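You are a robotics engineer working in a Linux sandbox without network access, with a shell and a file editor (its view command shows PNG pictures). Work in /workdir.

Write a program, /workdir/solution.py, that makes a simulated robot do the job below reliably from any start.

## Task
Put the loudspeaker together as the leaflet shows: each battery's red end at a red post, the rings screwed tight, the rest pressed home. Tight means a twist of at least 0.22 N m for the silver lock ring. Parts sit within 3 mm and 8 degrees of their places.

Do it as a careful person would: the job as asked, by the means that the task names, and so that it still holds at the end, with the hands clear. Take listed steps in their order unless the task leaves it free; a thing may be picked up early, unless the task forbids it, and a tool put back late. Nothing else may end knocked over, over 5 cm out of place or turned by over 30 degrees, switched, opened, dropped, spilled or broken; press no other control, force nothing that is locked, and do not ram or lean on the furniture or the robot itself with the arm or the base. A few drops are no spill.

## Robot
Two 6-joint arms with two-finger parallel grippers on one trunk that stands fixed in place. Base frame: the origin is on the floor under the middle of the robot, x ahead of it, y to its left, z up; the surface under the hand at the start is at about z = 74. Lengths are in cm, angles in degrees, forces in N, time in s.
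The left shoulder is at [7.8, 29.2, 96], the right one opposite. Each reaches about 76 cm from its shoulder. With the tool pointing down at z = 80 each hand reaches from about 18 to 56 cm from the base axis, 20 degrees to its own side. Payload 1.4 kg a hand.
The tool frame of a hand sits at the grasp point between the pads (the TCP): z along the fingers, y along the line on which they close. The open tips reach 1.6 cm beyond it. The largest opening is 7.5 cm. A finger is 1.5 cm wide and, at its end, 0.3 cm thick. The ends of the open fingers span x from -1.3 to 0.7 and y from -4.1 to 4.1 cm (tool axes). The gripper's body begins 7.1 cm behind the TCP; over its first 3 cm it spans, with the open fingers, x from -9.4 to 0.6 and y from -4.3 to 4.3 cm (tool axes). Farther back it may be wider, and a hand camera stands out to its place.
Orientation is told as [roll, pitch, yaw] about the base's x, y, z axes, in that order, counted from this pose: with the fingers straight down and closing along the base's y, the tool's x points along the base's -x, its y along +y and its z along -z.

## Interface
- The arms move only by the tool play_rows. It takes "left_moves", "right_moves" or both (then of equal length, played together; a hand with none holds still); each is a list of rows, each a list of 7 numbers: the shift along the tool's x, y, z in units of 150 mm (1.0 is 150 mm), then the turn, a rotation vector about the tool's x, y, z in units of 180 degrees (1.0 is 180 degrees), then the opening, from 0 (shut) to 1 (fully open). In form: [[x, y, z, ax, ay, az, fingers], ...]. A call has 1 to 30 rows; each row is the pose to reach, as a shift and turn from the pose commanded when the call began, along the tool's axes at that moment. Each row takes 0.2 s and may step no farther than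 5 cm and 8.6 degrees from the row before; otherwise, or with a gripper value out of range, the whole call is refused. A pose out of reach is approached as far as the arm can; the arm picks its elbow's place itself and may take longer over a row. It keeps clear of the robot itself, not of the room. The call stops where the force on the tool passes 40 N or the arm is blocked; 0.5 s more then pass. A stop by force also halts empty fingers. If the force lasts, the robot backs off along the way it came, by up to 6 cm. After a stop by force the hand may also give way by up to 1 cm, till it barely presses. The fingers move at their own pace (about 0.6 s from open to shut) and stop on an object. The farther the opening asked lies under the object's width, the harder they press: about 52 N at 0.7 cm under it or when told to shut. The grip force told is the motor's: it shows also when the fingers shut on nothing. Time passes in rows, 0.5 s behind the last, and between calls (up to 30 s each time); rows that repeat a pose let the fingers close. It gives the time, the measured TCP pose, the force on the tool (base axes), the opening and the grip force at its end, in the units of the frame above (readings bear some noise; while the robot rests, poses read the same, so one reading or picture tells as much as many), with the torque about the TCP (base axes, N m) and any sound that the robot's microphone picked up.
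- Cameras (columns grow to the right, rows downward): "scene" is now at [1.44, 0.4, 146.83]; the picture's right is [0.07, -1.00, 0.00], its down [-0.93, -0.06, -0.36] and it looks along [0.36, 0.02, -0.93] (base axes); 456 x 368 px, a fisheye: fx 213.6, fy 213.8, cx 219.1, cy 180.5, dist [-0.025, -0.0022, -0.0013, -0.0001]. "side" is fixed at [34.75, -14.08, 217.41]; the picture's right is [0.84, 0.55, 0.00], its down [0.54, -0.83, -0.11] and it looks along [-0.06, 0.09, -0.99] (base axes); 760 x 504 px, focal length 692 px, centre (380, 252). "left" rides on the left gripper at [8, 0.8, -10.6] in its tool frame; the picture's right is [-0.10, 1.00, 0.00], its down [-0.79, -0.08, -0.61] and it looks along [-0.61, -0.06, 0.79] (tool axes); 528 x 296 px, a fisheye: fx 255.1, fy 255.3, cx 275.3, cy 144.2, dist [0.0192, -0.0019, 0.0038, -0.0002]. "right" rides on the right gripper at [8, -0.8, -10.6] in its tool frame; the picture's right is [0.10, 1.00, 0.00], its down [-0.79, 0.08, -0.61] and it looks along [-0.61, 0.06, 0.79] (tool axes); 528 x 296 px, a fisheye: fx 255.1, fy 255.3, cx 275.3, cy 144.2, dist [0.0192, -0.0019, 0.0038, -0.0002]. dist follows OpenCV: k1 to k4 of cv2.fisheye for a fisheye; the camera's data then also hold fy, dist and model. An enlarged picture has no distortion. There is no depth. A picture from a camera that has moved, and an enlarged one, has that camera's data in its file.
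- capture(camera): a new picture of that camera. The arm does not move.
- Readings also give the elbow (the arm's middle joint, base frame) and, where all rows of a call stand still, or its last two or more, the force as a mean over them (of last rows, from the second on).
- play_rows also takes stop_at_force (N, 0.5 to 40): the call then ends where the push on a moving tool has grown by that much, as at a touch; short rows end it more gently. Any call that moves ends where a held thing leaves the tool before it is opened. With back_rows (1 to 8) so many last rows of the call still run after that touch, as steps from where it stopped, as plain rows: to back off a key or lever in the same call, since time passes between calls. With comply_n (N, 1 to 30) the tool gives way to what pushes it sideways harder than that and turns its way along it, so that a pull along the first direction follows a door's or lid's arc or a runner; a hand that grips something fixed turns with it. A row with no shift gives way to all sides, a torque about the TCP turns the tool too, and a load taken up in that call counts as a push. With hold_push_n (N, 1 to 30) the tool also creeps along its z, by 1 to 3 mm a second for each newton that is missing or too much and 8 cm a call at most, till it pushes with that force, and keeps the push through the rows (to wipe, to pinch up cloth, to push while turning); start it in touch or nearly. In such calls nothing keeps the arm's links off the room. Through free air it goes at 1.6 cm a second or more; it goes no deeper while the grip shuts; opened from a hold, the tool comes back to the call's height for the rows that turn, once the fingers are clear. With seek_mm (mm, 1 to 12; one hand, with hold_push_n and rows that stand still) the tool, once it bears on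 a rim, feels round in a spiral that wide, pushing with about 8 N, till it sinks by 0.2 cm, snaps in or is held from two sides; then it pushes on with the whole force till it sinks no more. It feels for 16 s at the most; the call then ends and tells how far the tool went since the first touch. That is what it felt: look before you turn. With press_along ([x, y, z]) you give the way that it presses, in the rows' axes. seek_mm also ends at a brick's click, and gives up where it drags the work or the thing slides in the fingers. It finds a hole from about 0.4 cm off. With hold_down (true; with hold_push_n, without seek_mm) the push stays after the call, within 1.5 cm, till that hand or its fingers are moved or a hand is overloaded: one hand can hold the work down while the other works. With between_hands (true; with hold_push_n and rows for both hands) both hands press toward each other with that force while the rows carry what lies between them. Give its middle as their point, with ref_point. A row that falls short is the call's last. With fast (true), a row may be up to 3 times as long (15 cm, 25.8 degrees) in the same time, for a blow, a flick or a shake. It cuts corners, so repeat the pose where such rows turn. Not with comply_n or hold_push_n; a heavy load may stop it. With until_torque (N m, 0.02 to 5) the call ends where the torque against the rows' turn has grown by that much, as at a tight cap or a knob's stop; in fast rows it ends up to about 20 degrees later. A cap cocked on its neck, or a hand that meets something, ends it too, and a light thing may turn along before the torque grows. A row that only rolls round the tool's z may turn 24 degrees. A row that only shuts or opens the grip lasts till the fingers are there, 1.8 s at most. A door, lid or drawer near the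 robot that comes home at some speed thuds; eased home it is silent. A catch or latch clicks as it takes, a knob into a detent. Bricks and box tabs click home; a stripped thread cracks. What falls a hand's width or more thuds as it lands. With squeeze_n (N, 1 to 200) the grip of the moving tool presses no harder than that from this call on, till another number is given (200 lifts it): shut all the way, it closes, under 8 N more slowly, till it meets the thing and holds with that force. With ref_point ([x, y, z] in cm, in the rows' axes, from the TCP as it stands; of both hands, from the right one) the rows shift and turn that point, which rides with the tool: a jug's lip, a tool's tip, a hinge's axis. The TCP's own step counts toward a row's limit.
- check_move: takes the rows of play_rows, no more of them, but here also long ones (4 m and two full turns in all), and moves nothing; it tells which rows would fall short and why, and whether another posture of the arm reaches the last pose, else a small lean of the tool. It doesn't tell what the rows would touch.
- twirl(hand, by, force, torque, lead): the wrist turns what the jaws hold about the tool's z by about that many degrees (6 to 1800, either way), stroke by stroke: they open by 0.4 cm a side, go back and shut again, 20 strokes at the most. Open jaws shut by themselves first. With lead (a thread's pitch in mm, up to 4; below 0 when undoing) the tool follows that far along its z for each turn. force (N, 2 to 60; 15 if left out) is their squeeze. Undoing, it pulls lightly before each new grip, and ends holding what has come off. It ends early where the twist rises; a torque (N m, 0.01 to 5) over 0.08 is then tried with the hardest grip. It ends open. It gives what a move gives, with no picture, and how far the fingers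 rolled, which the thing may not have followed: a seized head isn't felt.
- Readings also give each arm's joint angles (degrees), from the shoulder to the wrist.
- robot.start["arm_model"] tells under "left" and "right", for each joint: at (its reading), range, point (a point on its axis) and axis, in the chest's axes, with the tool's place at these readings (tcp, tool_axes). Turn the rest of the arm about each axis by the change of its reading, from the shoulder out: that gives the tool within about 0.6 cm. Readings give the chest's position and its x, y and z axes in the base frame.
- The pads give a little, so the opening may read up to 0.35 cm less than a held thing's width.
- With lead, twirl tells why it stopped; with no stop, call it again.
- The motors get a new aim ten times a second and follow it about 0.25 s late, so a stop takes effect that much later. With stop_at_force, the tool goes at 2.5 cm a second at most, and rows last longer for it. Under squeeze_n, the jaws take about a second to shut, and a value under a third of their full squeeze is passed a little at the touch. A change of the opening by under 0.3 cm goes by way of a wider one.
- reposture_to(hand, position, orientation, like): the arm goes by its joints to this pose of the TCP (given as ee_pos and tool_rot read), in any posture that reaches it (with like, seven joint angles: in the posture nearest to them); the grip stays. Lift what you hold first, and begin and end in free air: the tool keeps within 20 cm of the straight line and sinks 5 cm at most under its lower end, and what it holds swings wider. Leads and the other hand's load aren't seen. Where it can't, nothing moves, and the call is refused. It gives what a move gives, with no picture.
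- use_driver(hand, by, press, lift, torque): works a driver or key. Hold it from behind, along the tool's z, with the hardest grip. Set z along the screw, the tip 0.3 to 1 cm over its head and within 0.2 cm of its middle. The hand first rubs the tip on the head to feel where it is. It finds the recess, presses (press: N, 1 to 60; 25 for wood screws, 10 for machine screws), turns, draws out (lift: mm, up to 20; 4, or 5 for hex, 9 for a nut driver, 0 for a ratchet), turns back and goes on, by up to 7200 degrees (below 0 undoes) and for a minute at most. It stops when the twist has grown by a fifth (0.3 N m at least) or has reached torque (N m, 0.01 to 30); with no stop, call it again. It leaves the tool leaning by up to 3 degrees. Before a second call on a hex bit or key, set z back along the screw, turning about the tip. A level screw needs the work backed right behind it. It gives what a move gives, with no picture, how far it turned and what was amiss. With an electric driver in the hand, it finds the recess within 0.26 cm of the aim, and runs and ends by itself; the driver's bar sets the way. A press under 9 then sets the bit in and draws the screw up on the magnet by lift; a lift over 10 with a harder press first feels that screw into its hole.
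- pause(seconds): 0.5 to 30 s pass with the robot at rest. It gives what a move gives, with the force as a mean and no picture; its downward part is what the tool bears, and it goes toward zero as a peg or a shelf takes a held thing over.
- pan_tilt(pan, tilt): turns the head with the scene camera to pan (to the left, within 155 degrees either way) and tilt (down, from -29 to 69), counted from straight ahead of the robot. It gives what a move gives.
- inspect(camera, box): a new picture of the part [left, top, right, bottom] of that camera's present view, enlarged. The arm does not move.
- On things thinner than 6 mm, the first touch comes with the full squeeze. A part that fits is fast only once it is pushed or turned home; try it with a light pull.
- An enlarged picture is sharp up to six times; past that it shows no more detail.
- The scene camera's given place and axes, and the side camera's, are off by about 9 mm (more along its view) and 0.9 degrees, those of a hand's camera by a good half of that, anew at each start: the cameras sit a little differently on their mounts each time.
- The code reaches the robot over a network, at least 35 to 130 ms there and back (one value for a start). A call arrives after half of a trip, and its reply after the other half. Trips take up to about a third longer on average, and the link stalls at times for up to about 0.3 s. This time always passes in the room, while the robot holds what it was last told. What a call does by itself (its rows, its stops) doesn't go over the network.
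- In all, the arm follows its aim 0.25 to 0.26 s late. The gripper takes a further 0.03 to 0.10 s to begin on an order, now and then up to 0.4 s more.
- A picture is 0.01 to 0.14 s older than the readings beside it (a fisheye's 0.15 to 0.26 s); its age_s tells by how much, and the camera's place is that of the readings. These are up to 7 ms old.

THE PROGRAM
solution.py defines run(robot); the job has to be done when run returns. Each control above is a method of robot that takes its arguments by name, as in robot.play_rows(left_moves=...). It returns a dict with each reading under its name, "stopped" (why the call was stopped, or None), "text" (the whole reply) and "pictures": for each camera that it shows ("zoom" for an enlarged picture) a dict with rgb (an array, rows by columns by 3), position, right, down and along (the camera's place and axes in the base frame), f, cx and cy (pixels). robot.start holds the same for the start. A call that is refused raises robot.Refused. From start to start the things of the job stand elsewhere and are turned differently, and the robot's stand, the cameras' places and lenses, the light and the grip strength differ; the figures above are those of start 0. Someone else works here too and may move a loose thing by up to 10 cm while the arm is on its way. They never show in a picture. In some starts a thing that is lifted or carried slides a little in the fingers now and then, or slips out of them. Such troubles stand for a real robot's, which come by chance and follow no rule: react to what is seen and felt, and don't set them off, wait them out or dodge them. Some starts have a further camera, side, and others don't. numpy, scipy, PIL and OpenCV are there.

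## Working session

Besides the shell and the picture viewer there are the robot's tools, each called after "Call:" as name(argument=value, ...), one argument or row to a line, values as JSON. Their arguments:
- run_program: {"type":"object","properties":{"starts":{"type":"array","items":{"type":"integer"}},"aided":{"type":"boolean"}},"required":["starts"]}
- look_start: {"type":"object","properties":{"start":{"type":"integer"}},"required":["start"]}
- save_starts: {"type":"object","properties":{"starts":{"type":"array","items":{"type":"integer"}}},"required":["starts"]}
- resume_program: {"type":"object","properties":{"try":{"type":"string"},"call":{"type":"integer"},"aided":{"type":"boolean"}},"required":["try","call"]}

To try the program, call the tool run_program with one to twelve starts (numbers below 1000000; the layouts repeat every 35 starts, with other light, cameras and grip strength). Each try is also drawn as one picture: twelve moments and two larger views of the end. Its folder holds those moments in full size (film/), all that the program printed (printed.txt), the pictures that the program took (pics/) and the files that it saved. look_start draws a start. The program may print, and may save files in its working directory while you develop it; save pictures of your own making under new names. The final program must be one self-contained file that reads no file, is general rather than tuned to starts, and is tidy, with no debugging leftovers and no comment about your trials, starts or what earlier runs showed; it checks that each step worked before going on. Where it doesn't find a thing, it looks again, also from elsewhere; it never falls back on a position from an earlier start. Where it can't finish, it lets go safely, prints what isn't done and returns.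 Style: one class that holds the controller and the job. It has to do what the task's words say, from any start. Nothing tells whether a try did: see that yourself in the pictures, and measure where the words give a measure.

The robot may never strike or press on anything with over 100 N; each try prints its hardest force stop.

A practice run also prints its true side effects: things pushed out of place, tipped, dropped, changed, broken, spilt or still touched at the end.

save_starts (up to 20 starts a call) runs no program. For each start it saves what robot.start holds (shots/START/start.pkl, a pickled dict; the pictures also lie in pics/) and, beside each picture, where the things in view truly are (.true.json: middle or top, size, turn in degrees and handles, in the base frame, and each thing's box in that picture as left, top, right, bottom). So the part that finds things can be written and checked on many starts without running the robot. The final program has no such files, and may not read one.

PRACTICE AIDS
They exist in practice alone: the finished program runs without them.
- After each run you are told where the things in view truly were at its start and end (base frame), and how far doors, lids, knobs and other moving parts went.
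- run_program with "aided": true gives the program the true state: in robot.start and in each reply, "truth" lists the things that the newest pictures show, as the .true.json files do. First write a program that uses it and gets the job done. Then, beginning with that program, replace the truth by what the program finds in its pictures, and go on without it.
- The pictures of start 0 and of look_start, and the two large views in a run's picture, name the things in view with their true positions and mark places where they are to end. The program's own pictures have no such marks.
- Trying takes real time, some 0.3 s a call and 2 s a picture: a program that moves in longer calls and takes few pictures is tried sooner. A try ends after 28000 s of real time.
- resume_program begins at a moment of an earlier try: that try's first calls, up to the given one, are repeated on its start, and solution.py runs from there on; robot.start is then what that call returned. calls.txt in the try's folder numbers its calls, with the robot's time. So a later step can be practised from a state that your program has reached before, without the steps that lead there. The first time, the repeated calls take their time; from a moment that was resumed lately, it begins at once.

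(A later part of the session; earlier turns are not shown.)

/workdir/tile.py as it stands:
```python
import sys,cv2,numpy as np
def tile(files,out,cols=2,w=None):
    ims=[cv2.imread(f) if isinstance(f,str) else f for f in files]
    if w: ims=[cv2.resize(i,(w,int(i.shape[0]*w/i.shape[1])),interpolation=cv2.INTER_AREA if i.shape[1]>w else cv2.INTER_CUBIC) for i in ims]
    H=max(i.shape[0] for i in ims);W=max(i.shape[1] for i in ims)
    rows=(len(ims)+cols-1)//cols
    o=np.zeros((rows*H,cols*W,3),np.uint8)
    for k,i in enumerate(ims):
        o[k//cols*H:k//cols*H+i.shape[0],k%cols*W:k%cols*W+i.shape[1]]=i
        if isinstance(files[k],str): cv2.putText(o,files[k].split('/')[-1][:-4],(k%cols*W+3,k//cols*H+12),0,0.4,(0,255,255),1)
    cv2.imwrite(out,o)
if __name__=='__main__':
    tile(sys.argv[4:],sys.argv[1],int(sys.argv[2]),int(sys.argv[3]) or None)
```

```bash
cd /workdir && ls -la . src dev runs && wc -l src/*.py dev/*.py
```

```text
.:
total 3772
drwxr-xr-x  8 agent agent    4096 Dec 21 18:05 .
drwxr-xr-x 22 root  root     4096 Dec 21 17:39 ..
drwxr-xr-x  2 agent agent    4096 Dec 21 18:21 dev
-rw-r--r--  1 agent agent     601 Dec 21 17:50 dumptruth.py
-rw-r--r--  1 agent agent    1218 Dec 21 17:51 kin0.py
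drwxr-xr-x  2 agent agent    4096 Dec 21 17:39 pics
drwxr-xr-x 11 agent agent    4096 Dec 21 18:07 runs
drwxr-xr-x 22 agent agent    4096 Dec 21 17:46 shots
-rw-r--r--  1 agent agent    5603 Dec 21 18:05 solution.py
drwxr-xr-x  2 agent agent    4096 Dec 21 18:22 src
drwxr-xr-x  3 agent agent    4096 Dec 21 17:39 start0
-rw-r--r--  1 agent agent     769 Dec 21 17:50 tile.py
-rw-r--r--  1 agent agent 2903712 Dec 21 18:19 v.png
-rw-r--r--  1 agent agent  900718 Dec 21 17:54 v2.png

dev:
total 101440
drwxr-xr-x 2 agent agent      4096 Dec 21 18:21 .
drwxr-xr-x 8 agent agent      4096 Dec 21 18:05 ..
-rw-r--r-- 1 agent agent      2462 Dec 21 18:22 armfit.py
-rw-r--r-- 1 agent agent      3714 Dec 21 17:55 base.py
-rw-r--r-- 1 agent agent      1066 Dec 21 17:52 e1.py
-rw-r--r-- 1 agent agent      2459 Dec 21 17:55 e2.py
-rw-r--r-- 1 agent agent      1889 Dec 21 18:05 e3.py
-rw-r--r-- 1 agent agent      2456 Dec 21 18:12 fingerba.py
-rw-r--r-- 1 agent agent 103815370 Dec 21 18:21 kit.pkl
-rw-r--r-- 1 agent agent      4392 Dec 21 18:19 kitba.py
-rw-r--r-- 1 agent agent      4092 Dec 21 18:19 models.py
-rw-r--r-- 1 agent agent       435 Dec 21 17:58 showlog.py
-rw-r--r-- 1 agent agent       506 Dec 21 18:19 t.py
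-rw-r--r-- 1 agent agent      1698 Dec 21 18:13 vis.py

runs:
total 44
drwxr-xr-x 11 agent agent 4096 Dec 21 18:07 .
drwxr-xr-x  8 agent agent 4096 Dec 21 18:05 ..
drwxr-xr-x  3 agent agent 4096 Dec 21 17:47 002_start1
drwxr-xr-x  4 agent agent 4096 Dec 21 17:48 003_start0
drwxr-xr-x  4 agent agent 4096 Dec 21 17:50 004_start0
drwxr-xr-x  4 agent agent 4096 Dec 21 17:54 005_start7
drwxr-xr-x  4 agent agent 4096 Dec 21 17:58 006_start7
drwxr-xr-x  4 agent agent 4096 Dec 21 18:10 007_start0
drwxr-xr-x  4 agent agent 4096 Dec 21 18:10 007_start10
drwxr-xr-x  4 agent agent 4096 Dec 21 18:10 007_start4
drwxr-xr-x  4 agent agent 4096 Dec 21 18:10 007_start7

src:
total 40
drwxr-xr-x 2 agent agent 4096 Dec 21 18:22 .
drwxr-xr-x 8 agent agent 4096 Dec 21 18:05 ..
-rw-r--r-- 1 agent agent 8639 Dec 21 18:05 10_geometry.py
-rw-r--r-- 1 agent agent 8507 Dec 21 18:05 20_vision.py
-rw-r--r-- 1 agent agent 2024 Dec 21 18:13 25_gripper.py
-rw-r--r-- 1 agent agent 2161 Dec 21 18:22 28_arm.py
  216 src/10_geometry.py
  161 src/20_vision.py
   43 src/25_gripper.py
   45 src/28_arm.py
   37 dev/armfit.py
   68 dev/base.py
   21 dev/e1.py
   40 dev/e2.py
   33 dev/e3.py
   44 dev/fingerba.py
   60 dev/kitba.py
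   49 dev/models.py
   10 dev/showlog.py
    9 dev/t.py
   26 dev/vis.py
  862 total
```

```bash
cd /workdir && cat src/10_geometry.py src/20_vision.py
```

```text
"""Assembles the portable loudspeaker with two arms, guided by the head and hand cameras.

Lengths are in cm and angles in degrees.  A pose is a 4 x 4 matrix.
"""
from functools import lru_cache
from types import SimpleNamespace as Record

import cv2
import numpy as np
from scipy import ndimage
from scipy.optimize import least_squares
from scipy.spatial.transform import Rotation

X, Y, Z = np.eye(3)


# ---------------------------------------------------------------- poses

def turn(axis, degrees):
    """The pose that turns about an axis through the origin."""
    return twist(np.r_[0, 0, 0, unit(axis) * np.radians(degrees)])


def twist(six):
    """The pose of a shift and a rotation vector (radians)."""
    pose = np.eye(4)
    pose[:3, :3] = cv2.Rodrigues(np.array(six[3:], float))[0]
    pose[:3, 3] = six[:3]
    return pose


def untwist(pose):
    return np.r_[pose[:3, 3], Rotation.from_matrix(pose[:3, :3]).as_rotvec()]


def shift(*vector):
    pose = np.eye(4)
    pose[:3, 3] = np.ravel(vector)
    return pose


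def inverse(pose):
    back = np.eye(4)
    back[:3, :3] = pose[:3, :3].T
    back[:3, 3] = -pose[:3, 3] @ pose[:3, :3]
    return back


def apply(pose, points):
    return np.asarray(points, float) @ pose[:3, :3].T + pose[:3, 3]


def placed(pose, point):
    """The same orientation at another point."""
    return shift(np.asarray(point) - pose[:3, 3]) @ pose


def unit(vectors):
    vectors = np.asarray(vectors, float)
    return vectors / (np.linalg.norm(vectors, axis=-1, keepdims=True) + 1e-12)


def length(vector):
    return float(np.linalg.norm(vector))


def angle(a, b):
    return float(np.degrees(np.arccos(np.clip(unit(a) @ unit(b), -1, 1))))


def swing(a, b):
    """The least rotation that takes direction a to direction b."""
    axis = np.cross(a, b)
    if length(axis) < 1e-9:
        axis = np.cross(a, X if abs(unit(a)[0]) < 0.9 else Y)
    return turn(axis, angle(a, b))


def heading(vector):
    return float(np.degrees(np.arctan2(vector[1], vector[0])))


def wrap(degrees):
    return (degrees + 180) % 360 - 180


def apart(a, b):
    """Distance and angle between two poses."""
    six = untwist(inverse(a) @ b)
    return length(six[:3]), np.degrees(length(six[3:]))


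def between(a, b, share):
    return a @ twist(untwist(inverse(a) @ b) * share)


# ---------------------------------------------------------------- solid models

VOXEL = 0.05
AIR, DARK, LIGHT, TEAL, BLUE, PURPLE, RED, ORANGE, YELLOW = range(9)


def lathe(colour, profile, at=(0, 0), core=(0, 0)):
    """A solid whose (radius, z) profile runs round a point or a core rectangle. AIR cuts away."""
    return Record(colour=colour, profile=np.array(profile, float), at=np.array(at, float),
                  core=np.array(core, float))


def rod(colour, radius, low, high, at=(0, 0), bevel=0.0, core=(0, 0)):
    top = [(radius, high - bevel), (radius - bevel, high)] if bevel else [(radius, high)]
    return lathe(colour, [(radius, low)] + top, at, core)


def block(colour, size, low, high, at=(0, 0), corner=0.02, bevel=0.0):
    return rod(colour, corner, low, high, at, bevel, np.array(size) / 2 - corner)


def outline(solid):
    """Mesh edges of one solid: ends, the normals of the two faces, and whether it is a crease."""
    steps = 12 if solid.profile[:, 0].max() > 0.7 else 5 if solid.profile[:, 0].max() > 0.1 else 1
    corners = [(1, 1), (-1, 1), (-1, -1), (1, -1)]
    count = steps + 1 if solid.core.any() else steps
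    bearing = np.concatenate([(k + np.arange(count) / steps) * np.pi / 2 for k in range(4)])
    hub = solid.at + np.repeat(corners, count, axis=0) * solid.core
    radius, z = solid.profile.T
    grid = np.empty((len(bearing), len(z), 3))
    grid[..., :2] = hub[:, None] + np.c_[np.cos(bearing), np.sin(bearing)][:, None] * radius[:, None]
    grid[..., 2] = z
    slope = np.vstack([(1, 0), unit(np.diff(solid.profile, axis=0)), (-1, 0)])
    middle = (bearing + np.r_[bearing[1:], 2 * np.pi]) / 2
    face = np.empty((len(bearing), len(slope), 3))
    face[..., :2] = np.c_[np.cos(middle), np.sin(middle)][:, None] * slope[:, 1:]
    face[..., 2] = -slope[:, 0]
    if solid.colour == AIR:
        face = -face
    rings = grid, np.roll(grid, -1, 0), face[:, :-1], face[:, 1:]
    ribs = grid[:, :-1], grid[:, 1:], face[:, 1:-1], np.roll(face, 1, 0)[:, 1:-1]
    start, end, one, other = (np.vstack([a.reshape(-1, 3), b.reshape(-1, 3)]) for a, b in zip(rings, ribs))
    return start, end, one, other, np.sum(one * other, 1) < 0.85


def build_shape(solids, spacing=0.12, frame=np.eye(4)):
    """Voxels, edge samples and surface points of solids that are given in `frame`."""
    start, end, one, other, crease = map(np.concatenate, zip(*map(outline, solids)))
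    low = start.min(0) - 0.3
    voxels = np.zeros(np.ceil((start.max(0) + 0.3 - low) / VOXEL).astype(int), np.uint8)
    x, y, z = (low[k] + (np.arange(voxels.shape[k]) + 0.5) * VOXEL for k in range(3))
    for solid in solids:
        dx = np.abs(x - solid.at[0])[:, None] - solid.core[0]
        dy = np.abs(y - solid.at[1])[None, :] - solid.core[1]
        distance = np.hypot(dx.clip(0), dy.clip(0)) + np.maximum(dx, dy).clip(None, 0)
        radius = np.interp(z, solid.profile[:, 1], solid.profile[:, 0], -99, -99)
        for k in np.flatnonzero(radius > -99):
            voxels[distance <= radius[k], k] = solid.colour
    shape = Record(voxels=voxels, into=shift(-low) @ inverse(frame))

    span = np.linalg.norm(end - start, axis=1)
    counts = np.ceil(span / spacing).astype(int)
    edge = np.repeat(np.arange(len(span)), counts)
    share = np.concatenate([(np.arange(n) + 0.5) / n for n in counts if n])[:, None]
    points = apply(frame, start[edge] * (1 - share) + end[edge] * share)
    around = unit(np.argwhere(np.ones((4, 4, 4))) - 1.5)
    free = colours_at(shape, points[:, None] + 0.1 * around) == AIR
    keep = (free.mean(1) > 0.1) & (free.mean(1) < 0.95)
    rotation = frame[:3, :3].T
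    shape.edge, shape.share = edge[keep], share[keep]
    shape.points = points[keep]
    shape.clear = shape.points + 0.07 * unit(free[keep] @ around)
    shape.tangents = unit(end - start)[shape.edge] @ rotation
    shape.faces = one[shape.edge] @ rotation, other[shape.edge] @ rotation
    shape.crease = crease[shape.edge]
    shape.weights = (span / counts.clip(1))[shape.edge]

    skin = (np.argwhere((voxels > 0) & ~ndimage.binary_erosion(voxels > 0)) + 0.5) * VOXEL
    _, first = np.unique((skin / 0.25).astype(int) @ [1, 1000, 1000000], return_index=True)
    shape.skin = apply(inverse(shape.into), skin[first])
    shape.low, shape.high = shape.points.min(0), shape.points.max(0)
    shape.middle, shape.radius = (shape.low + shape.high) / 2, length(shape.high - shape.low) / 2
    return shape


def colours_at(shape, points):
    cell = (apply(shape.into, points) / VOXEL).astype(np.int32)
    size = shape.voxels.shape
    return shape.voxels[tuple(cell[..., k].clip(0, size[k] - 1) for k in range(3))]


def cast(shape, origins, directions):
    """The colour that each ray (in the shape's frame) meets first; AIR where it meets nothing."""
    ends = (np.array([shape.low - 0.1, shape.high + 0.1])[:, None] - origins) / (directions + 1e-9)
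    near, far = ends.min(0).max(1).clip(0), ends.max(0).min(1)
    found = np.zeros(len(directions), np.uint8)
    rays = np.flatnonzero(far > near)
    origins = np.broadcast_to(origins, directions.shape)
    while len(rays):
        depth = near[rays, None] + np.arange(16) * 0.08
        met = colours_at(shape, origins[rays, None] + depth[..., None] * directions[rays, None])
        found[rays] = met[np.arange(len(rays)), (met > 0).argmax(1)]
        near[rays] += 16 * 0.08
        rays = rays[(found[rays] == AIR) & (near[rays] < far[rays])]
    return found


def visible_edges(bodies, eye, screens=()):
    """Edge samples (points, tangents, lengths, indices) of (shape, pose) bodies seen from `eye`."""
    seen = []
    for shape, pose in bodies:
        sight = apply(inverse(pose), eye) - shape.points
        one, other = (np.sum(sight * face, 1) > 0 for face in shape.faces)
        index = np.flatnonzero((one != other) | (shape.crease & one))
        for screen, place in [(shape, pose)] + [b for b in [*bodies, *screens] if b[1] is not pose]:
            local = apply(inverse(place) @ pose, shape.clear[index])
            index = index[cast(screen, local, unit(apply(inverse(place), eye) - local)) == AIR]
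        seen.append((apply(pose, shape.points[index]), shape.tangents[index] @ pose[:3, :3].T,
                     shape.weights[index], index))
    return tuple(map(np.concatenate, zip(*seen)))


# ---------------------------------------------------------------- fitting models to pictures

def make_view(rgb, f, centre, pose):
    """A pinhole picture; `pose` has the picture's right, down and along as its axes."""
    return Record(image=rgb.astype(np.float32), f=f, centre=np.array(centre, float), pose=pose,
                  usable=np.ones(rgb.shape[:2], np.float32))


def project(view, points):
    local = apply(inverse(view.pose), points)
    return view.f * local[..., :2] / local[..., 2:].clip(0.5) + view.centre


def sight_lines(view, pixels):
    flat = (np.asarray(pixels, float) - view.centre) / view.f
    return unit(np.concatenate([flat, np.ones_like(flat[..., :1])], -1) @ view.pose[:3, :3].T)


def sample(image, pixels, outside=None):
    """Bilinear samples at a 2-d array of pixels."""
    border = cv2.BORDER_REPLICATE if outside is None else cv2.BORDER_CONSTANT
    return cv2.remap(image, pixels.astype(np.float32), None, cv2.INTER_LINEAR, borderMode=border,
                     borderValue=outside or 0)


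def contrast_image(view, blur):
    """Colours on a scale on which edges between dark faces count as much as those between light ones."""
    logs = np.log(cv2.GaussianBlur(view.image, (0, 0), blur) + 40)
    grey = logs.mean(2, keepdims=True)
    return grey + 1.6 * (logs - grey)


def project_edges(view, edges):
    """The usable edge samples with their pixels and normals in the picture."""
    points, tangents, weights, _ = edges
    pixels = project(view, points)
    along = project(view, points + 0.01 * tangents) - pixels
    keep = sample(view.usable, pixels[None], 0)[0] > 0.99 if len(points) else np.zeros(0, bool)
    return keep, pixels[keep], unit(along[keep])[:, ::-1] * [1, -1], weights[keep]


def nearest_edges(image, pixels, normals, reach):
    """Offset (px) and contrast of the likeliest picture edge along each normal."""
    steps = np.arange(-np.ceil(2 * reach) - 2, np.ceil(2 * reach) + 2.1, 0.5)
    lines = pixels[:, None] + steps[:, None] * normals[:, None]
    aside = normals[:, None, ::-1] * [1.5, -1.5]
    colours = sum(sample(image, lines + k * aside) for k in (-1, 0, 1)) / 3
    slope = np.linalg.norm(colours[:, 2:] - colours[:, :-2], axis=2)
    before, here, after, steps = slope[:, :-2], slope[:, 1:-1], slope[:, 2:], steps[2:-2]
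    merit = ((here >= before) & (here > after)) * here / (here + 0.08) * np.exp(-0.5 * (steps / reach) ** 2)
    best = np.arange(len(pixels)), merit.argmax(1)
    before, here, after = before[best], here[best], after[best]
    offset = steps[best[1]] + 0.25 * ((after - before) / (2 * here - before - after + 1e-6)).clip(-1, 1)
    return offset, here * (merit[best] > 0)


def fit_pose(view, edges_at, pose, spread, reach=0.15, pivot=(0, 0, 0), prior=None):
    """Moves a model till its edges lie on the picture's.

    `edges_at(eye)` gives the edge samples in the model's frame, `spread` the uncertainty of `prior`
    (three shifts and three turns about `pivot`, in the view's outer axes) and `reach` that of `pose`.
    The result tells the pose, the share of the edges that were found and the information matrix.
    """
    prior = pose if prior is None else prior
    stiffness = np.diag(1 / np.r_[spread[:3], np.radians(spread[3:])] ** 2)
    scale = view.f / length(apply(pose, pivot) - view.pose[:3, 3])
    result = Record(pose=pose, support=0.0, seen=0.0, information=0 * stiffness)
    reaches = np.geomspace(max(reach * scale, 2.0), 1.0, 4)
    for reach in np.r_[reaches, 1.0]:
        image = contrast_image(view, max(0.7, reach / 4))
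        points, tangents, weights, index = edges_at(apply(inverse(pose), view.pose[:3, 3]))
        for _ in range(3):
            edges = apply(pose, points), tangents @ pose[:3, :3].T, weights, index
            keep, pixels, normals, lengths = project_edges(view, edges)
            if keep.sum() < 12:
                return result
            offset, contrast = nearest_edges(image, pixels, normals, reach)
            spots, centre = edges[0][keep], apply(pose, pivot)
            local = apply(inverse(view.pose), spots)
            pull = np.c_[normals, -np.sum(normals * local[:, :2], 1) / local[:, 2]] * view.f / local[:, 2:]
            pull = pull @ view.pose[:3, :3].T
            jacobian = np.c_[pull, np.cross(spots - centre, pull)]
            strength = contrast ** 2 / (contrast ** 2 + 0.04 ** 2)
            drift = np.r_[centre - apply(prior, pivot), untwist(pose @ inverse(prior))[3:]]
            step = np.zeros(6)
            for _ in range(4):
                agree = 1 / (1 + ((offset - jacobian @ step) / (0.7 * reach)) ** 2)
                weighted = jacobian.T * (lengths * strength * agree ** 2 * 3 / reach ** 2)
                step = np.linalg.solve(weighted @ jacobian + stiffness, weighted @ offset - stiffness @ drift)
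            pose = shift(centre + step[:3]) @ twist(np.r_[0, 0, 0, step[3:]]) @ shift(-centre) @ pose
    found = strength / (1 + (offset / 1.5) ** 4)
    return Record(pose=pose, support=float(found @ lengths / lengths.sum()), seen=float(lengths.sum()),
                  information=weighted @ jacobian)


def look_at(view, point, radius, step):
    """The view turned to face `point` and resampled to `step` cm a pixel there."""
    line = point - view.pose[:3, 3]
    pose = placed(swing(view.pose[:3, 2], line) @ view.pose, view.pose[:3, 3])
    half = int(radius / step)
    patch = make_view(np.zeros((2 * half + 1,) * 2 + (3,)), length(line) / step, (half, half), pose)
    grid = np.stack(np.meshgrid(*[np.arange(2 * half + 1)] * 2), -1)
    pixels = project(view, pose[:3, 3] + 10 * sight_lines(patch, grid))
    patch.image = sample(cv2.GaussianBlur(view.image, (0, 0), max(0.3, 0.4 * view.f / patch.f)), pixels)
    patch.usable = sample(view.usable, pixels, 0)
    return patch


def edge_maps(patch):
    """How strongly each pixel looks like an edge, for eight directions of the normal."""
    image = contrast_image(patch, 0.7)
    dx, dy = (cv2.Sobel(image, cv2.CV_32F, k, 1 - k) / 8 for k in (1, 0))
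    maps = []
    for bearing in np.arange(8) * np.pi / 8:
        across = np.linalg.norm(dx * np.cos(bearing) + dy * np.sin(bearing), axis=2)
        along = np.linalg.norm(dy * np.cos(bearing) - dx * np.sin(bearing), axis=2)
        slope = (across - 0.7 * along).clip(0)
        slope = cv2.GaussianBlur(slope / (slope + 0.05), (0, 0), 0.6)
        maps.append(np.where(patch.usable > 0.99, slope - 0.6 * cv2.blur(slope, (9, 9)), 0.1))
    return np.array(maps, np.float32)


def slide(maps, layers, pixels, weights, margin):
    """The weighted sum of maps[layer] under a set of pixels, for every shift up to `margin`."""
    padded = np.pad(maps, [(0, 0), (margin, margin), (margin, margin)])
    total = np.zeros((2 * margin + 1,) * 2, np.float32)
    pixels = np.rint(pixels).astype(int).clip(0, maps.shape[1] - 1)
    for layer, (x, y), weight in zip(layers, pixels, weights.astype(np.float32)):
        total += weight * padded[layer, y:y + 2 * margin + 1, x:x + 2 * margin + 1]
    return total


def slide_edges(patch, maps, edges, margin):
    """Mean edge response of a model for every shift of its picture."""
    points, tangents, weights, _ = edges
    skip = len(points) // 500 + 1
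    pixels = project(patch, points[::skip])
    along = project(patch, points[::skip] + 0.01 * tangents[::skip]) - pixels
    layers = np.rint(np.arctan2(-along[:, 0], along[:, 1]) * 8 / np.pi).astype(int) % 8
    return slide(maps, layers, pixels, weights[::skip] / weights[::skip].sum(), margin)


def moved_edges(edges_at, pose, eye):
    points, tangents, weights, index = edges_at(apply(inverse(pose), eye))
    return apply(pose, points), tangents @ pose[:3, :3].T, weights, index


def search_pose(view, edges_at, poses, pivot, radius, doubt, step):
    """The best of some poses, each also swung about the camera by up to `doubt` cm at the pivot."""
    eye = view.pose[:3, 3]
    patch = look_at(view, apply(poses[0], pivot), radius + doubt, step)
    maps, margin = edge_maps(patch), int(doubt / step)
    found = []
    for pose in poses:
        scores = slide_edges(patch, maps, moved_edges(edges_at, pose, eye), margin)
        row, column = np.unravel_index(scores.argmax(), scores.shape)
        line = sight_lines(patch, patch.centre + [column - margin, row - margin])
        found.append((scores.max(), shift(eye) @ swing(patch.pose[:3, 2], line) @ shift(-eye) @ pose))
    return [pose for _, pose in sorted(found, key=lambda item: -item[0])]
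```

```bash
cd /workdir && cat src/25_gripper.py src/28_arm.py dev/base.py dev/vis.py dev/models.py
```

```text
# ---------------------------------------------------------------- the gripper's shape

FINGER_OUTLINE = np.array([(0.65, 2.03, -4.21), (0.64, 0.755, -1.14), (0.62, 0.283, 1.55), (0.62, 0.13, 1.62),
                           (0.54, 0.01, 1.616), (-0.47, 0.006, 1.593), (-1.745, 0.007, 0.18), (-4.4, 0.185, -2.75)])
FINGER_SECTIONS = [(1.62, -0.47, 0.63, 0.3), (-1.14, -2.95, 0.65, 0.76), (-5.6, -7.0, 0.7, 2.65)]


def finger_edges(opening):
    """Edge samples of the fingers' outline as the hand's camera sees it."""
    points, tangents = [], []
    for side in (1, -1):
        corners = (FINGER_OUTLINE + [0, opening / 2, 0]) * [1, side, 1]
        for a, b in zip(corners, corners[1:]):
            count = int(length(b - a) / 0.12) + 2
            points.append(a + (np.arange(count)[:, None] + 0.5) / count * (b - a))
            tangents.append(np.tile(unit(b - a), (count, 1)))
    points = np.vstack(points)
    return points, np.vstack(tangents), np.full(len(points), 0.12), np.arange(len(points))


def box_corners(xs, ys, zs):
    return np.array([(x, y, z) for x in xs for y in ys for z in zs], float)


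def gripper_pieces(opening):
    """Convex pieces, as corners in the tool frame: two tips, two finger roots and the slide."""
    pieces = []
    for sections in zip(FINGER_SECTIONS, FINGER_SECTIONS[1:]):
        for side in (1, -1):
            pieces.append(np.vstack([box_corners((back, front), side * (opening / 2 + np.array([0, thick])), [z])
                                     for z, back, front, thick in sections]))
    half = max(4.6, opening / 2 + 2.8)
    return pieces + [box_corners((-9.4, 0.9), (-half, half), (-5.5, -9.5))]


def mask_convex(view, pieces, margin):
    """Marks what convex pieces cover, and `margin` pixels round them, as unusable."""
    for corners in pieces:
        hull = cv2.convexHull(project(view, corners).clip(-9000, 9000).astype(np.int32))
        cv2.fillConvexPoly(view.usable, hull, 0)
        cv2.polylines(view.usable, [hull], True, 0, 2 * margin + 1)


# ---------------------------------------------------------------- the arms

SIDES = {'left': 1, 'right': -1}
TOOL_DOWN = np.diag([-1.0, 1, -1, 1])
WRIST = np.array([-4.4, 0, -16.63])
LINKS = [((6, 0, 96), Z), ((2, 0, 0), Y), ((0, 0, 26.4), Y), ((24.5, 0, 6), Y), ((0, 0, -7.4), X), ((0, 0, 0), Z)]
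JOINT_LOW = np.array([-100, -80, -68, -176, -86, -116])
JOINT_HIGH = np.array([100, 110, 80, -4, 86, 116])


def joint_frames(hand, joints):
    """The frame behind each joint, and last the tool's."""
    pose, frames = shift(0, 30 * SIDES[hand], 0), []
    for (link, axis), joint in zip(LINKS, joints):
        pose = pose @ twist(np.r_[link, axis * np.radians(joint)])
        frames.append(pose)
    return frames + [pose @ TOOL_DOWN @ shift(-WRIST)]


def forward(hand, joints):
    return joint_frames(hand, joints)[-1]


def solve_joints(hand, tools):
    """Joint angles for a tool pose or a stack of them; the elbow reads too straight where out of reach."""
    wrist = tools[..., :3, 3] + tools[..., :3, :3] @ WRIST - [6, 30 * SIDES[hand], 96]
    pan = np.arctan2(wrist[..., 1], wrist[..., 0])
    axes, cos, sin = tools[..., :3, :3] * [-1, 1, -1], np.cos(pan)[..., None], np.sin(pan)[..., None]
    out, across = cos * axes[..., 0, :] + sin * axes[..., 1, :], cos * axes[..., 1, :] - sin * axes[..., 0, :]
    pitch = np.arctan2(out[..., 2], axes[..., 2, 2])
    roll, spin = -np.arcsin(across[..., 2].clip(-1, 1)), np.arctan2(across[..., 0], across[..., 1])
    x = np.hypot(wrist[..., 0], wrist[..., 1]) - 2 + 7.4 * np.sin(pitch)
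    z = wrist[..., 2] + 7.4 * np.cos(pitch)
    upper, fore = 26.4, np.hypot(24.5, 6)
    bend = np.arccos(((x * x + z * z - upper ** 2 - fore ** 2) / (2 * upper * fore)).clip(-1, 1))
    shoulder = np.arctan2(x, z) - np.arctan2(fore * np.sin(bend), upper + fore * np.cos(bend))
    elbow = bend - np.arctan2(24.5, 6)
    return np.degrees(np.stack([pan, shoulder, elbow, pitch - shoulder - elbow, roll, spin], -1))


def tool_attitude(yaw, tilt, roll=0.0):
    """The tool facing `yaw`, its fingers swung forward by `tilt` from straight down."""
    return turn(Z, yaw) @ turn(Y, -tilt) @ turn(X, roll) @ TOOL_DOWN
import numpy as np, time, cv2, pickle
from scipy.spatial.transform import Rotation as Rot
np.set_printoptions(precision=2,suppress=True,linewidth=170)
R0=np.diag([-1.,1,-1])
def rmat(rpy): return Rot.from_euler('xyz',rpy,degrees=True).as_matrix()@R0
def rpy(R): return Rot.from_matrix(R@R0).as_euler('xyz',degrees=True)
def tool(yaw,tilt,roll=0): return Rot.from_euler('ZYX',[yaw,-tilt,roll],degrees=True).as_matrix()@R0
SIDE={'left':1,'right':-1}
def ik(h,p,R):
    s=SIDE[h]
    W=p+R@np.array([-4.4,0,-16.63])-np.array([6,30*s,96.])
    a=np.arctan2(W[1],W[0]); r=np.hypot(W[0],W[1])
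    Rl=Rot.from_euler('z',-a).as_matrix()@R@R0
    th,ph,ps=Rot.from_matrix(Rl).as_euler('YXZ')
    J=np.array([r-2+7.4*np.sin(th),W[2]+7.4*np.cos(th)])
    d=np.hypot(*J); L1,L2=26.4,np.hypot(24.5,6)
    c=(d*d-L1*L1-L2*L2)/(2*L1*L2)
    if c>1: return None
    e=np.arccos(c); q2=np.arctan2(J[0],J[1])-np.arctan2(L2*np.sin(e),L1+L2*np.cos(e))
    q3=e+np.arctan2(6,24.5)
    q4=th-q2-(q3-np.pi/2)+np.pi/2
    return np.degrees([-s*a,q2,0,q3,q4,np.pi/2+s*ph,s*ps])
def ok(h,p,R,m=2):
    q=ik(h,np.array(p,float),R)
    return q is not None and abs(q[4])<88-m and abs(q[6])<118-m and 25<q[3]<175-m and 2+m<q[5]<178-m and -88<q[1]<118
class C:
    def __init__(s,robot):
        s.robot=robot; s.r=dict(robot.start); s.g={h:min(1,s.r[h+'_width']/7.5) for h in SIDE}
        s.cmd={h:s.pose(h) for h in SIDE}; s.log=[]
    def pose(s,h): return np.array(s.r[h+'_ee_pos']), rmat(s.r[h+'_tool_rot'])
    def move(s,h,p,R=None,step=3,hold=0,**kw):
        p0,Rr=s.cmd[h]; p=np.array(p,float); R=Rr if R is None else R
        d=Rr.T@(p-p0); w=Rot.from_matrix(Rr.T@R).as_rotvec(degrees=True)
        n=int(max(np.linalg.norm(d)/step,np.linalg.norm(w)/7))+1
        rows=[list(d*k/n/15)+list(w*k/n/180)+[s.g[h]] for k in range(1,n+1)]
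        rows+=[rows[-1]]*hold
        r=s.robot.play_rows(**{h+'_moves':rows},**kw); s.r.update(r); s.cmd[h]=(p,R)
        if r['stopped'] or 'out of reach' in r['text']:
            print('STOP',r['stopped'],[l for l in r['text'].split('\n') if 'reach' in l]); s.cmd[h]=s.pose(h)
        return r
    def grip(s,h,w,**kw):
        s.g[h]=w/7.5
        r=s.robot.play_rows(**{h+'_moves':[[0]*6+[s.g[h]]]},**kw); s.r.update(r); return r
    def err(s,h):
        p,R=s.pose(h); return p-s.cmd[h][0],Rot.from_matrix(R@s.cmd[h][1].T).as_rotvec(degrees=True)
    def shot(s,cam,box=None,tag=''):
        r=s.robot.capture(camera=cam) if box is None else s.robot.inspect(camera=cam,box=[int(b) for b in box])
        p=list(r['pictures'].values())[0]
        s.log.append(dict(cam=cam,tag=tag,pic=p,r={k:v for k,v in s.r.items() if k not in('pictures','text')},cmd=dict(s.cmd))); return p
    def save(s): pickle.dump(s.log,open('log.pkl','wb'))
def cam_now(c,h):
    if not hasattr(c,'mount'):
        c.mount={}
        for k in SIDE:
            p=c.robot.start['pictures'][k]; R=rmat(c.robot.start[k+'_tool_rot'])
            c.mount[k]=(R.T@(p['position']-c.robot.start[k+'_ee_pos']),np.array([p['right'],p['down'],p['along']])@R)
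    p,R=c.pose(h); return p+R@c.mount[h][0], c.mount[h][1]@R.T
def zoom_hand(c,h,P,size,tag=''):
    o,A=cam_now(c,h); v=A@(np.array(P)-o)
    th=np.arctan2(np.hypot(v[0],v[1]),v[2]); u=np.array([275.3,144.2])+255.1*th*v[:2]/np.hypot(v[0],v[1])
    half=max(44,255*size/2/np.linalg.norm(v))
    b=[max(0,u[0]-half),max(0,u[1]-half),min(528,u[0]+half),min(296,u[1]+half)]
    try: return c.shot(h,b,tag)
    except Exception as e: print(tag,b,e)
def settle(c,h,p,R,n=2):
    p=np.array(p,float); c.move(h,p,R)
    for i in range(n):
        q,Q=c.pose(h); c.move(h,c.cmd[h][0]+0.7*(p-q),Rot.from_rotvec(0.7*Rot.from_matrix(R@Q.T).as_rotvec()).as_matrix()@c.cmd[h][1])
import pickle,json,time,sys,glob
for f in sorted(glob.glob('/workdir/src/[12]*.py')): exec(compile(open(f).read(),f,'exec'))
np.set_printoptions(precision=2,suppress=True,linewidth=170)
sys.path.insert(0,'/workdir')
from tile import tile
def pic_view(p):
    T=np.eye(4); T[:3,:3]=Rotation.from_matrix(np.array([p['right'],p['down'],p['along']]).T).as_matrix(); T[:3,3]=p['position']
    return make_view(p['rgb'],p['f'],(p['cx']-.5,p['cy']-.5),T)
def file_view(f):
    p=json.load(open(f+'.json')); p['rgb']=cv2.imread(f+'.png')[...,::-1]; return pic_view(p)
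def draw(view,items,s=1.5,gamma=.7,text=''):
    im=cv2.resize((255*(view.image[...,::-1].clip(0,255)/255)**gamma).astype(np.uint8),None,fx=s,fy=s,interpolation=cv2.INTER_CUBIC)
    for k,(edges_at,pose) in enumerate(items):
        e=moved_edges(edges_at,pose,view.pose[:3,3]); keep,px,n,w=project_edges(view,e)
        for u in (px+.5)*s-.5: cv2.circle(im,(int(u[0]*16),int(u[1]*16)),8,[(0,0,255),(0,255,0),(255,0,255),(0,255,255)][k%4],-1,cv2.LINE_AA,4)
    cv2.putText(im,text,(3,14),0,.5,(0,255,255))
    return im
def E(shape): return lambda eye: visible_edges([(shape,np.eye(4))],eye)
R0=np.diag([-1.,1,-1])
def tool_pose(r,h):
    T=np.eye(4);T[:3,:3]=Rotation.from_euler('xyz',r[h+'_tool_rot'],degrees=True).as_matrix()@R0;T[:3,3]=r[h+'_ee_pos'];return T
def mount_of(l):
    h=l['cam']; v=pic_view(l['pic']); v.pose=inverse(tool_pose(l['r'],h))@v.pose; w=l['r'][h+'_width']; ea=lambda e:finger_edges(w)
    p=search_pose(v,ea,[shift(unit(v.pose[:3,3])*d) for d in(-1.5,-1,-.5,0,.5,1,1.5)],(0,0,0),4,1.5,.05)[0]
    r=fit_pose(v,ea,p,np.array([.6,.6,.6,.5,.5,.5]),.2,prior=np.eye(4))
    return inverse(r.pose)@v.pose, r, v.pose
# parametric models for measuring
D=dict(
baffle=dict(W=6.,L=21.,t=1.2,cr=.5,bv=.05,cy=7.15,ro=2.45,ri=2.1,h=2.0,cb=.1,ci=.1,ty=2.75,tr=.85,hb=.05,ux=1.4,sx=-1.4,sr=.36,px=2.45,py=9.95,pr=.27),
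case=dict(W=6.,L=21.,H=2.8,cr=.5,wall=.25,fl=.4,PL=24.2,by=11.4,bw=3.6,bt=.3,bh=3.0,ay=6.6,aw=2.0,al=6.6,at=.25,ah=1.2,ry=1.8,rw=.6,rl=4.,rh=1.2,p1=1.7,p2=.6,pr=.23,ph=1.9,px=2.45,py=9.95,qr=.24,qh=3.7,sr=.5,
          ew=1.2,et=.3,eh=2.0,jx=3.05,jy=12.15,jt=.55,jh=.7,ja=2.75,jb=2.15),
board=dict(W=4.4,L=5.,t=.16,cr=.2,p1=1.7,p2=.6,ry=1.8,hr=.26,sx=-1.4,kx=-1.4,kw=1.4,kh=1.1,sr=.3,sh=4.,c1=-.5,c2=-1.4,cy=1.9,cR=.35,ch=1.1,ix=.5,iw=1.,ih=.28),
woofer=dict(r0=1.3,b0=.1,z1=.9,r1=1.4,r2=2.05,z2=1.75,z3=2.0,R=2.35,H=2.6,bv=.06,ri=2.0,zi=2.4,ry=1.6,rc=.62),
ring=dict(R=2.8,H=1.9,bv=.08,r1=2.4,z1=1.55,r2=2.1,z2=1.2,r3=2.45),
grille=dict(R=2.35,H=1.,bv=.08,r1=2.05,z1=.3),
tweeter=dict(r0=.8,b0=.08,z1=.9,R=1.15,H=1.9,bv=.08,rc=.72),
tube=dict(r0=.8,b0=.08,z1=1.5,R=1.,H=2.2,bv=.04,ri=.6,ci=.14),
knob=dict(R=.9,H=1.5,bv=.1),
bumper=dict(W=5.8,L=1.6,H=3.2,cr=.4,bv=.05),
battery=dict(R=.9,L=6.5,red=1.3,bv=.08),
)
def solids(k,d):
    d=Record(**d)
    if k=='baffle':
        s=[lathe(TEAL,[(d.cr-d.bv,0),(d.cr,d.bv),(d.cr,d.t-d.bv),(d.cr-d.bv,d.t)],core=(d.W/2-d.cr,d.L/2-d.cr))]
        for y in(-1,1):
            s+=[rod(TEAL,d.ro,d.t,d.h,(0,y*d.cy),d.cb),lathe(AIR,[(d.ri,0),(d.ri,d.h-d.ci),(d.ri+d.ci,d.h+.001)],(0,y*d.cy))]
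        for r,at in[(d.tr,(0,d.ty)),(d.tr,(0,-d.ty)),(d.tr,(d.ux,0)),(d.sr,(d.sx,0)),(d.pr,(d.px,d.py)),(d.pr,(d.px,-d.py))]:
            s.append(lathe(AIR,[(r,0),(r,d.t-d.hb),(r+d.hb,d.t+.001)],at))
        return s
    if k=='case':
        s=[block(DARK,(d.W,d.PL),0,d.fl,corner=d.cr),block(DARK,(d.W,d.L),d.fl,d.H,corner=d.cr),block(AIR,(d.W-2*d.wall,d.L-2*d.wall),d.fl,d.H,corner=d.cr-d.wall)]
        for y in(-1,1):
            s+=[block(DARK,(d.bw,d.bt),d.fl,d.bh,(0,y*d.by)),block(DARK,(d.aw+2*d.at,d.al+2*d.at),d.fl,d.ah,(0,y*d.ay)),block(AIR,(d.aw,d.al),d.fl,d.ah,(0,y*d.ay)),
                block(DARK,(d.rl,d.rw),d.fl,d.rh,(0,y*d.ry)),rod(DARK,d.sr,d.fl,d.H,(d.px,y*d.py)),rod(DARK,d.qr,d.H,d.qh,(d.px,y*d.py),.1),
                block(RED,(d.ew,d.et),d.ah,d.eh,(0,y*d.ay-d.al/2-d.et/2)),block(LIGHT,(d.ew-.2,d.et),d.ah,d.eh,(0,y*d.ay+d.al/2+d.et/2))]
            for x in(-1,1):
                s+=[block(LIGHT,(d.jt,d.ja),0,d.jh,(x*(d.jx+d.jt/2),y*(d.jy+d.jt-d.ja/2))),block(LIGHT,(d.jb,d.jt),0,d.jh,(x*(d.jx-d.jb/2),y*(d.jy+d.jt/2)))]
        return s+[rod(LIGHT,d.pr,d.rh,d.ph,(d.p1,d.ry),.1),rod(LIGHT,d.pr,d.rh,d.ph,(d.p2,-d.ry),.1)]
    if k=='board':
        return [block(BLUE,(d.W,d.L),0,d.t,corner=d.cr),rod(AIR,d.hr,0,d.t,(d.p1,d.ry)),rod(AIR,d.hr,0,d.t,(d.p2,-d.ry)),block(LIGHT,(d.kw,d.kw),d.t,d.kh,(d.kx,0)),rod(LIGHT,d.sr,d.kh,d.sh,(d.sx,0),.08),
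                rod(LIGHT,d.cR,d.t,d.ch,(d.c1,d.cy)),rod(LIGHT,d.cR,d.t,d.ch,(d.c2,d.cy)),block(DARK,(d.iw,d.iw),d.t,d.ih,(d.ix,0))]
    if k=='woofer':
        return [lathe(LIGHT,[(d.r0-d.b0,0),(d.r0,d.b0),(d.r0,d.z1)]),lathe(DARK,[(d.r1,d.z1),(d.r2,d.z2),(d.r2,d.z3),(d.R,d.z3+.001),(d.R,d.H-d.bv),(d.R-d.bv,d.H)]),rod(AIR,d.ri,d.zi,d.H),rod(YELLOW,d.ry,d.zi-.1,d.zi),rod(DARK,d.rc,d.zi-.1,d.zi)]
    if k=='ring':
        return [rod(LIGHT,d.R,0,d.H,bevel=d.bv),lathe(AIR,[(d.r3,0),(d.r3,d.z2),(d.r2,d.z2+.001),(d.r2,d.z1),(d.r1,d.z1+.001),(d.r1,d.H)])]
    if k=='grille':
        return [lathe(DARK,[(d.r1,0),(d.r1,d.z1),(d.R,d.z1+.001),(d.R,d.H-d.bv),(d.R-d.bv,d.H)])]
    if k=='tweeter':
        return [lathe(DARK,[(d.r0-d.b0,0),(d.r0,d.b0),(d.r0,d.z1)]),rod(ORANGE,d.R,d.z1,d.H,bevel=d.bv),rod(DARK,d.rc,d.H-.1,d.H)]
    if k=='tube':
        return [lathe(LIGHT,[(d.r0-d.b0,0),(d.r0,d.b0),(d.r0,d.z1),(d.R,d.z1+.001),(d.R,d.H-d.bv),(d.R-d.bv,d.H)]),lathe(AIR,[(d.ri,0),(d.ri,d.H-d.ci),(d.ri+d.ci,d.H+.001)])]
    if k=='knob': return [rod(YELLOW,d.R,0,d.H,bevel=d.bv)]
    if k=='bumper': return [block(ORANGE,(d.W,d.L),0,d.H,corner=d.cr,bevel=d.bv)]
    if k=='battery': return [lathe(PURPLE,[(d.R-d.bv,0),(d.R,d.bv),(d.R,d.L-d.red)]),rod(RED,d.R,d.L-d.red,d.L,bevel=d.bv)]
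```

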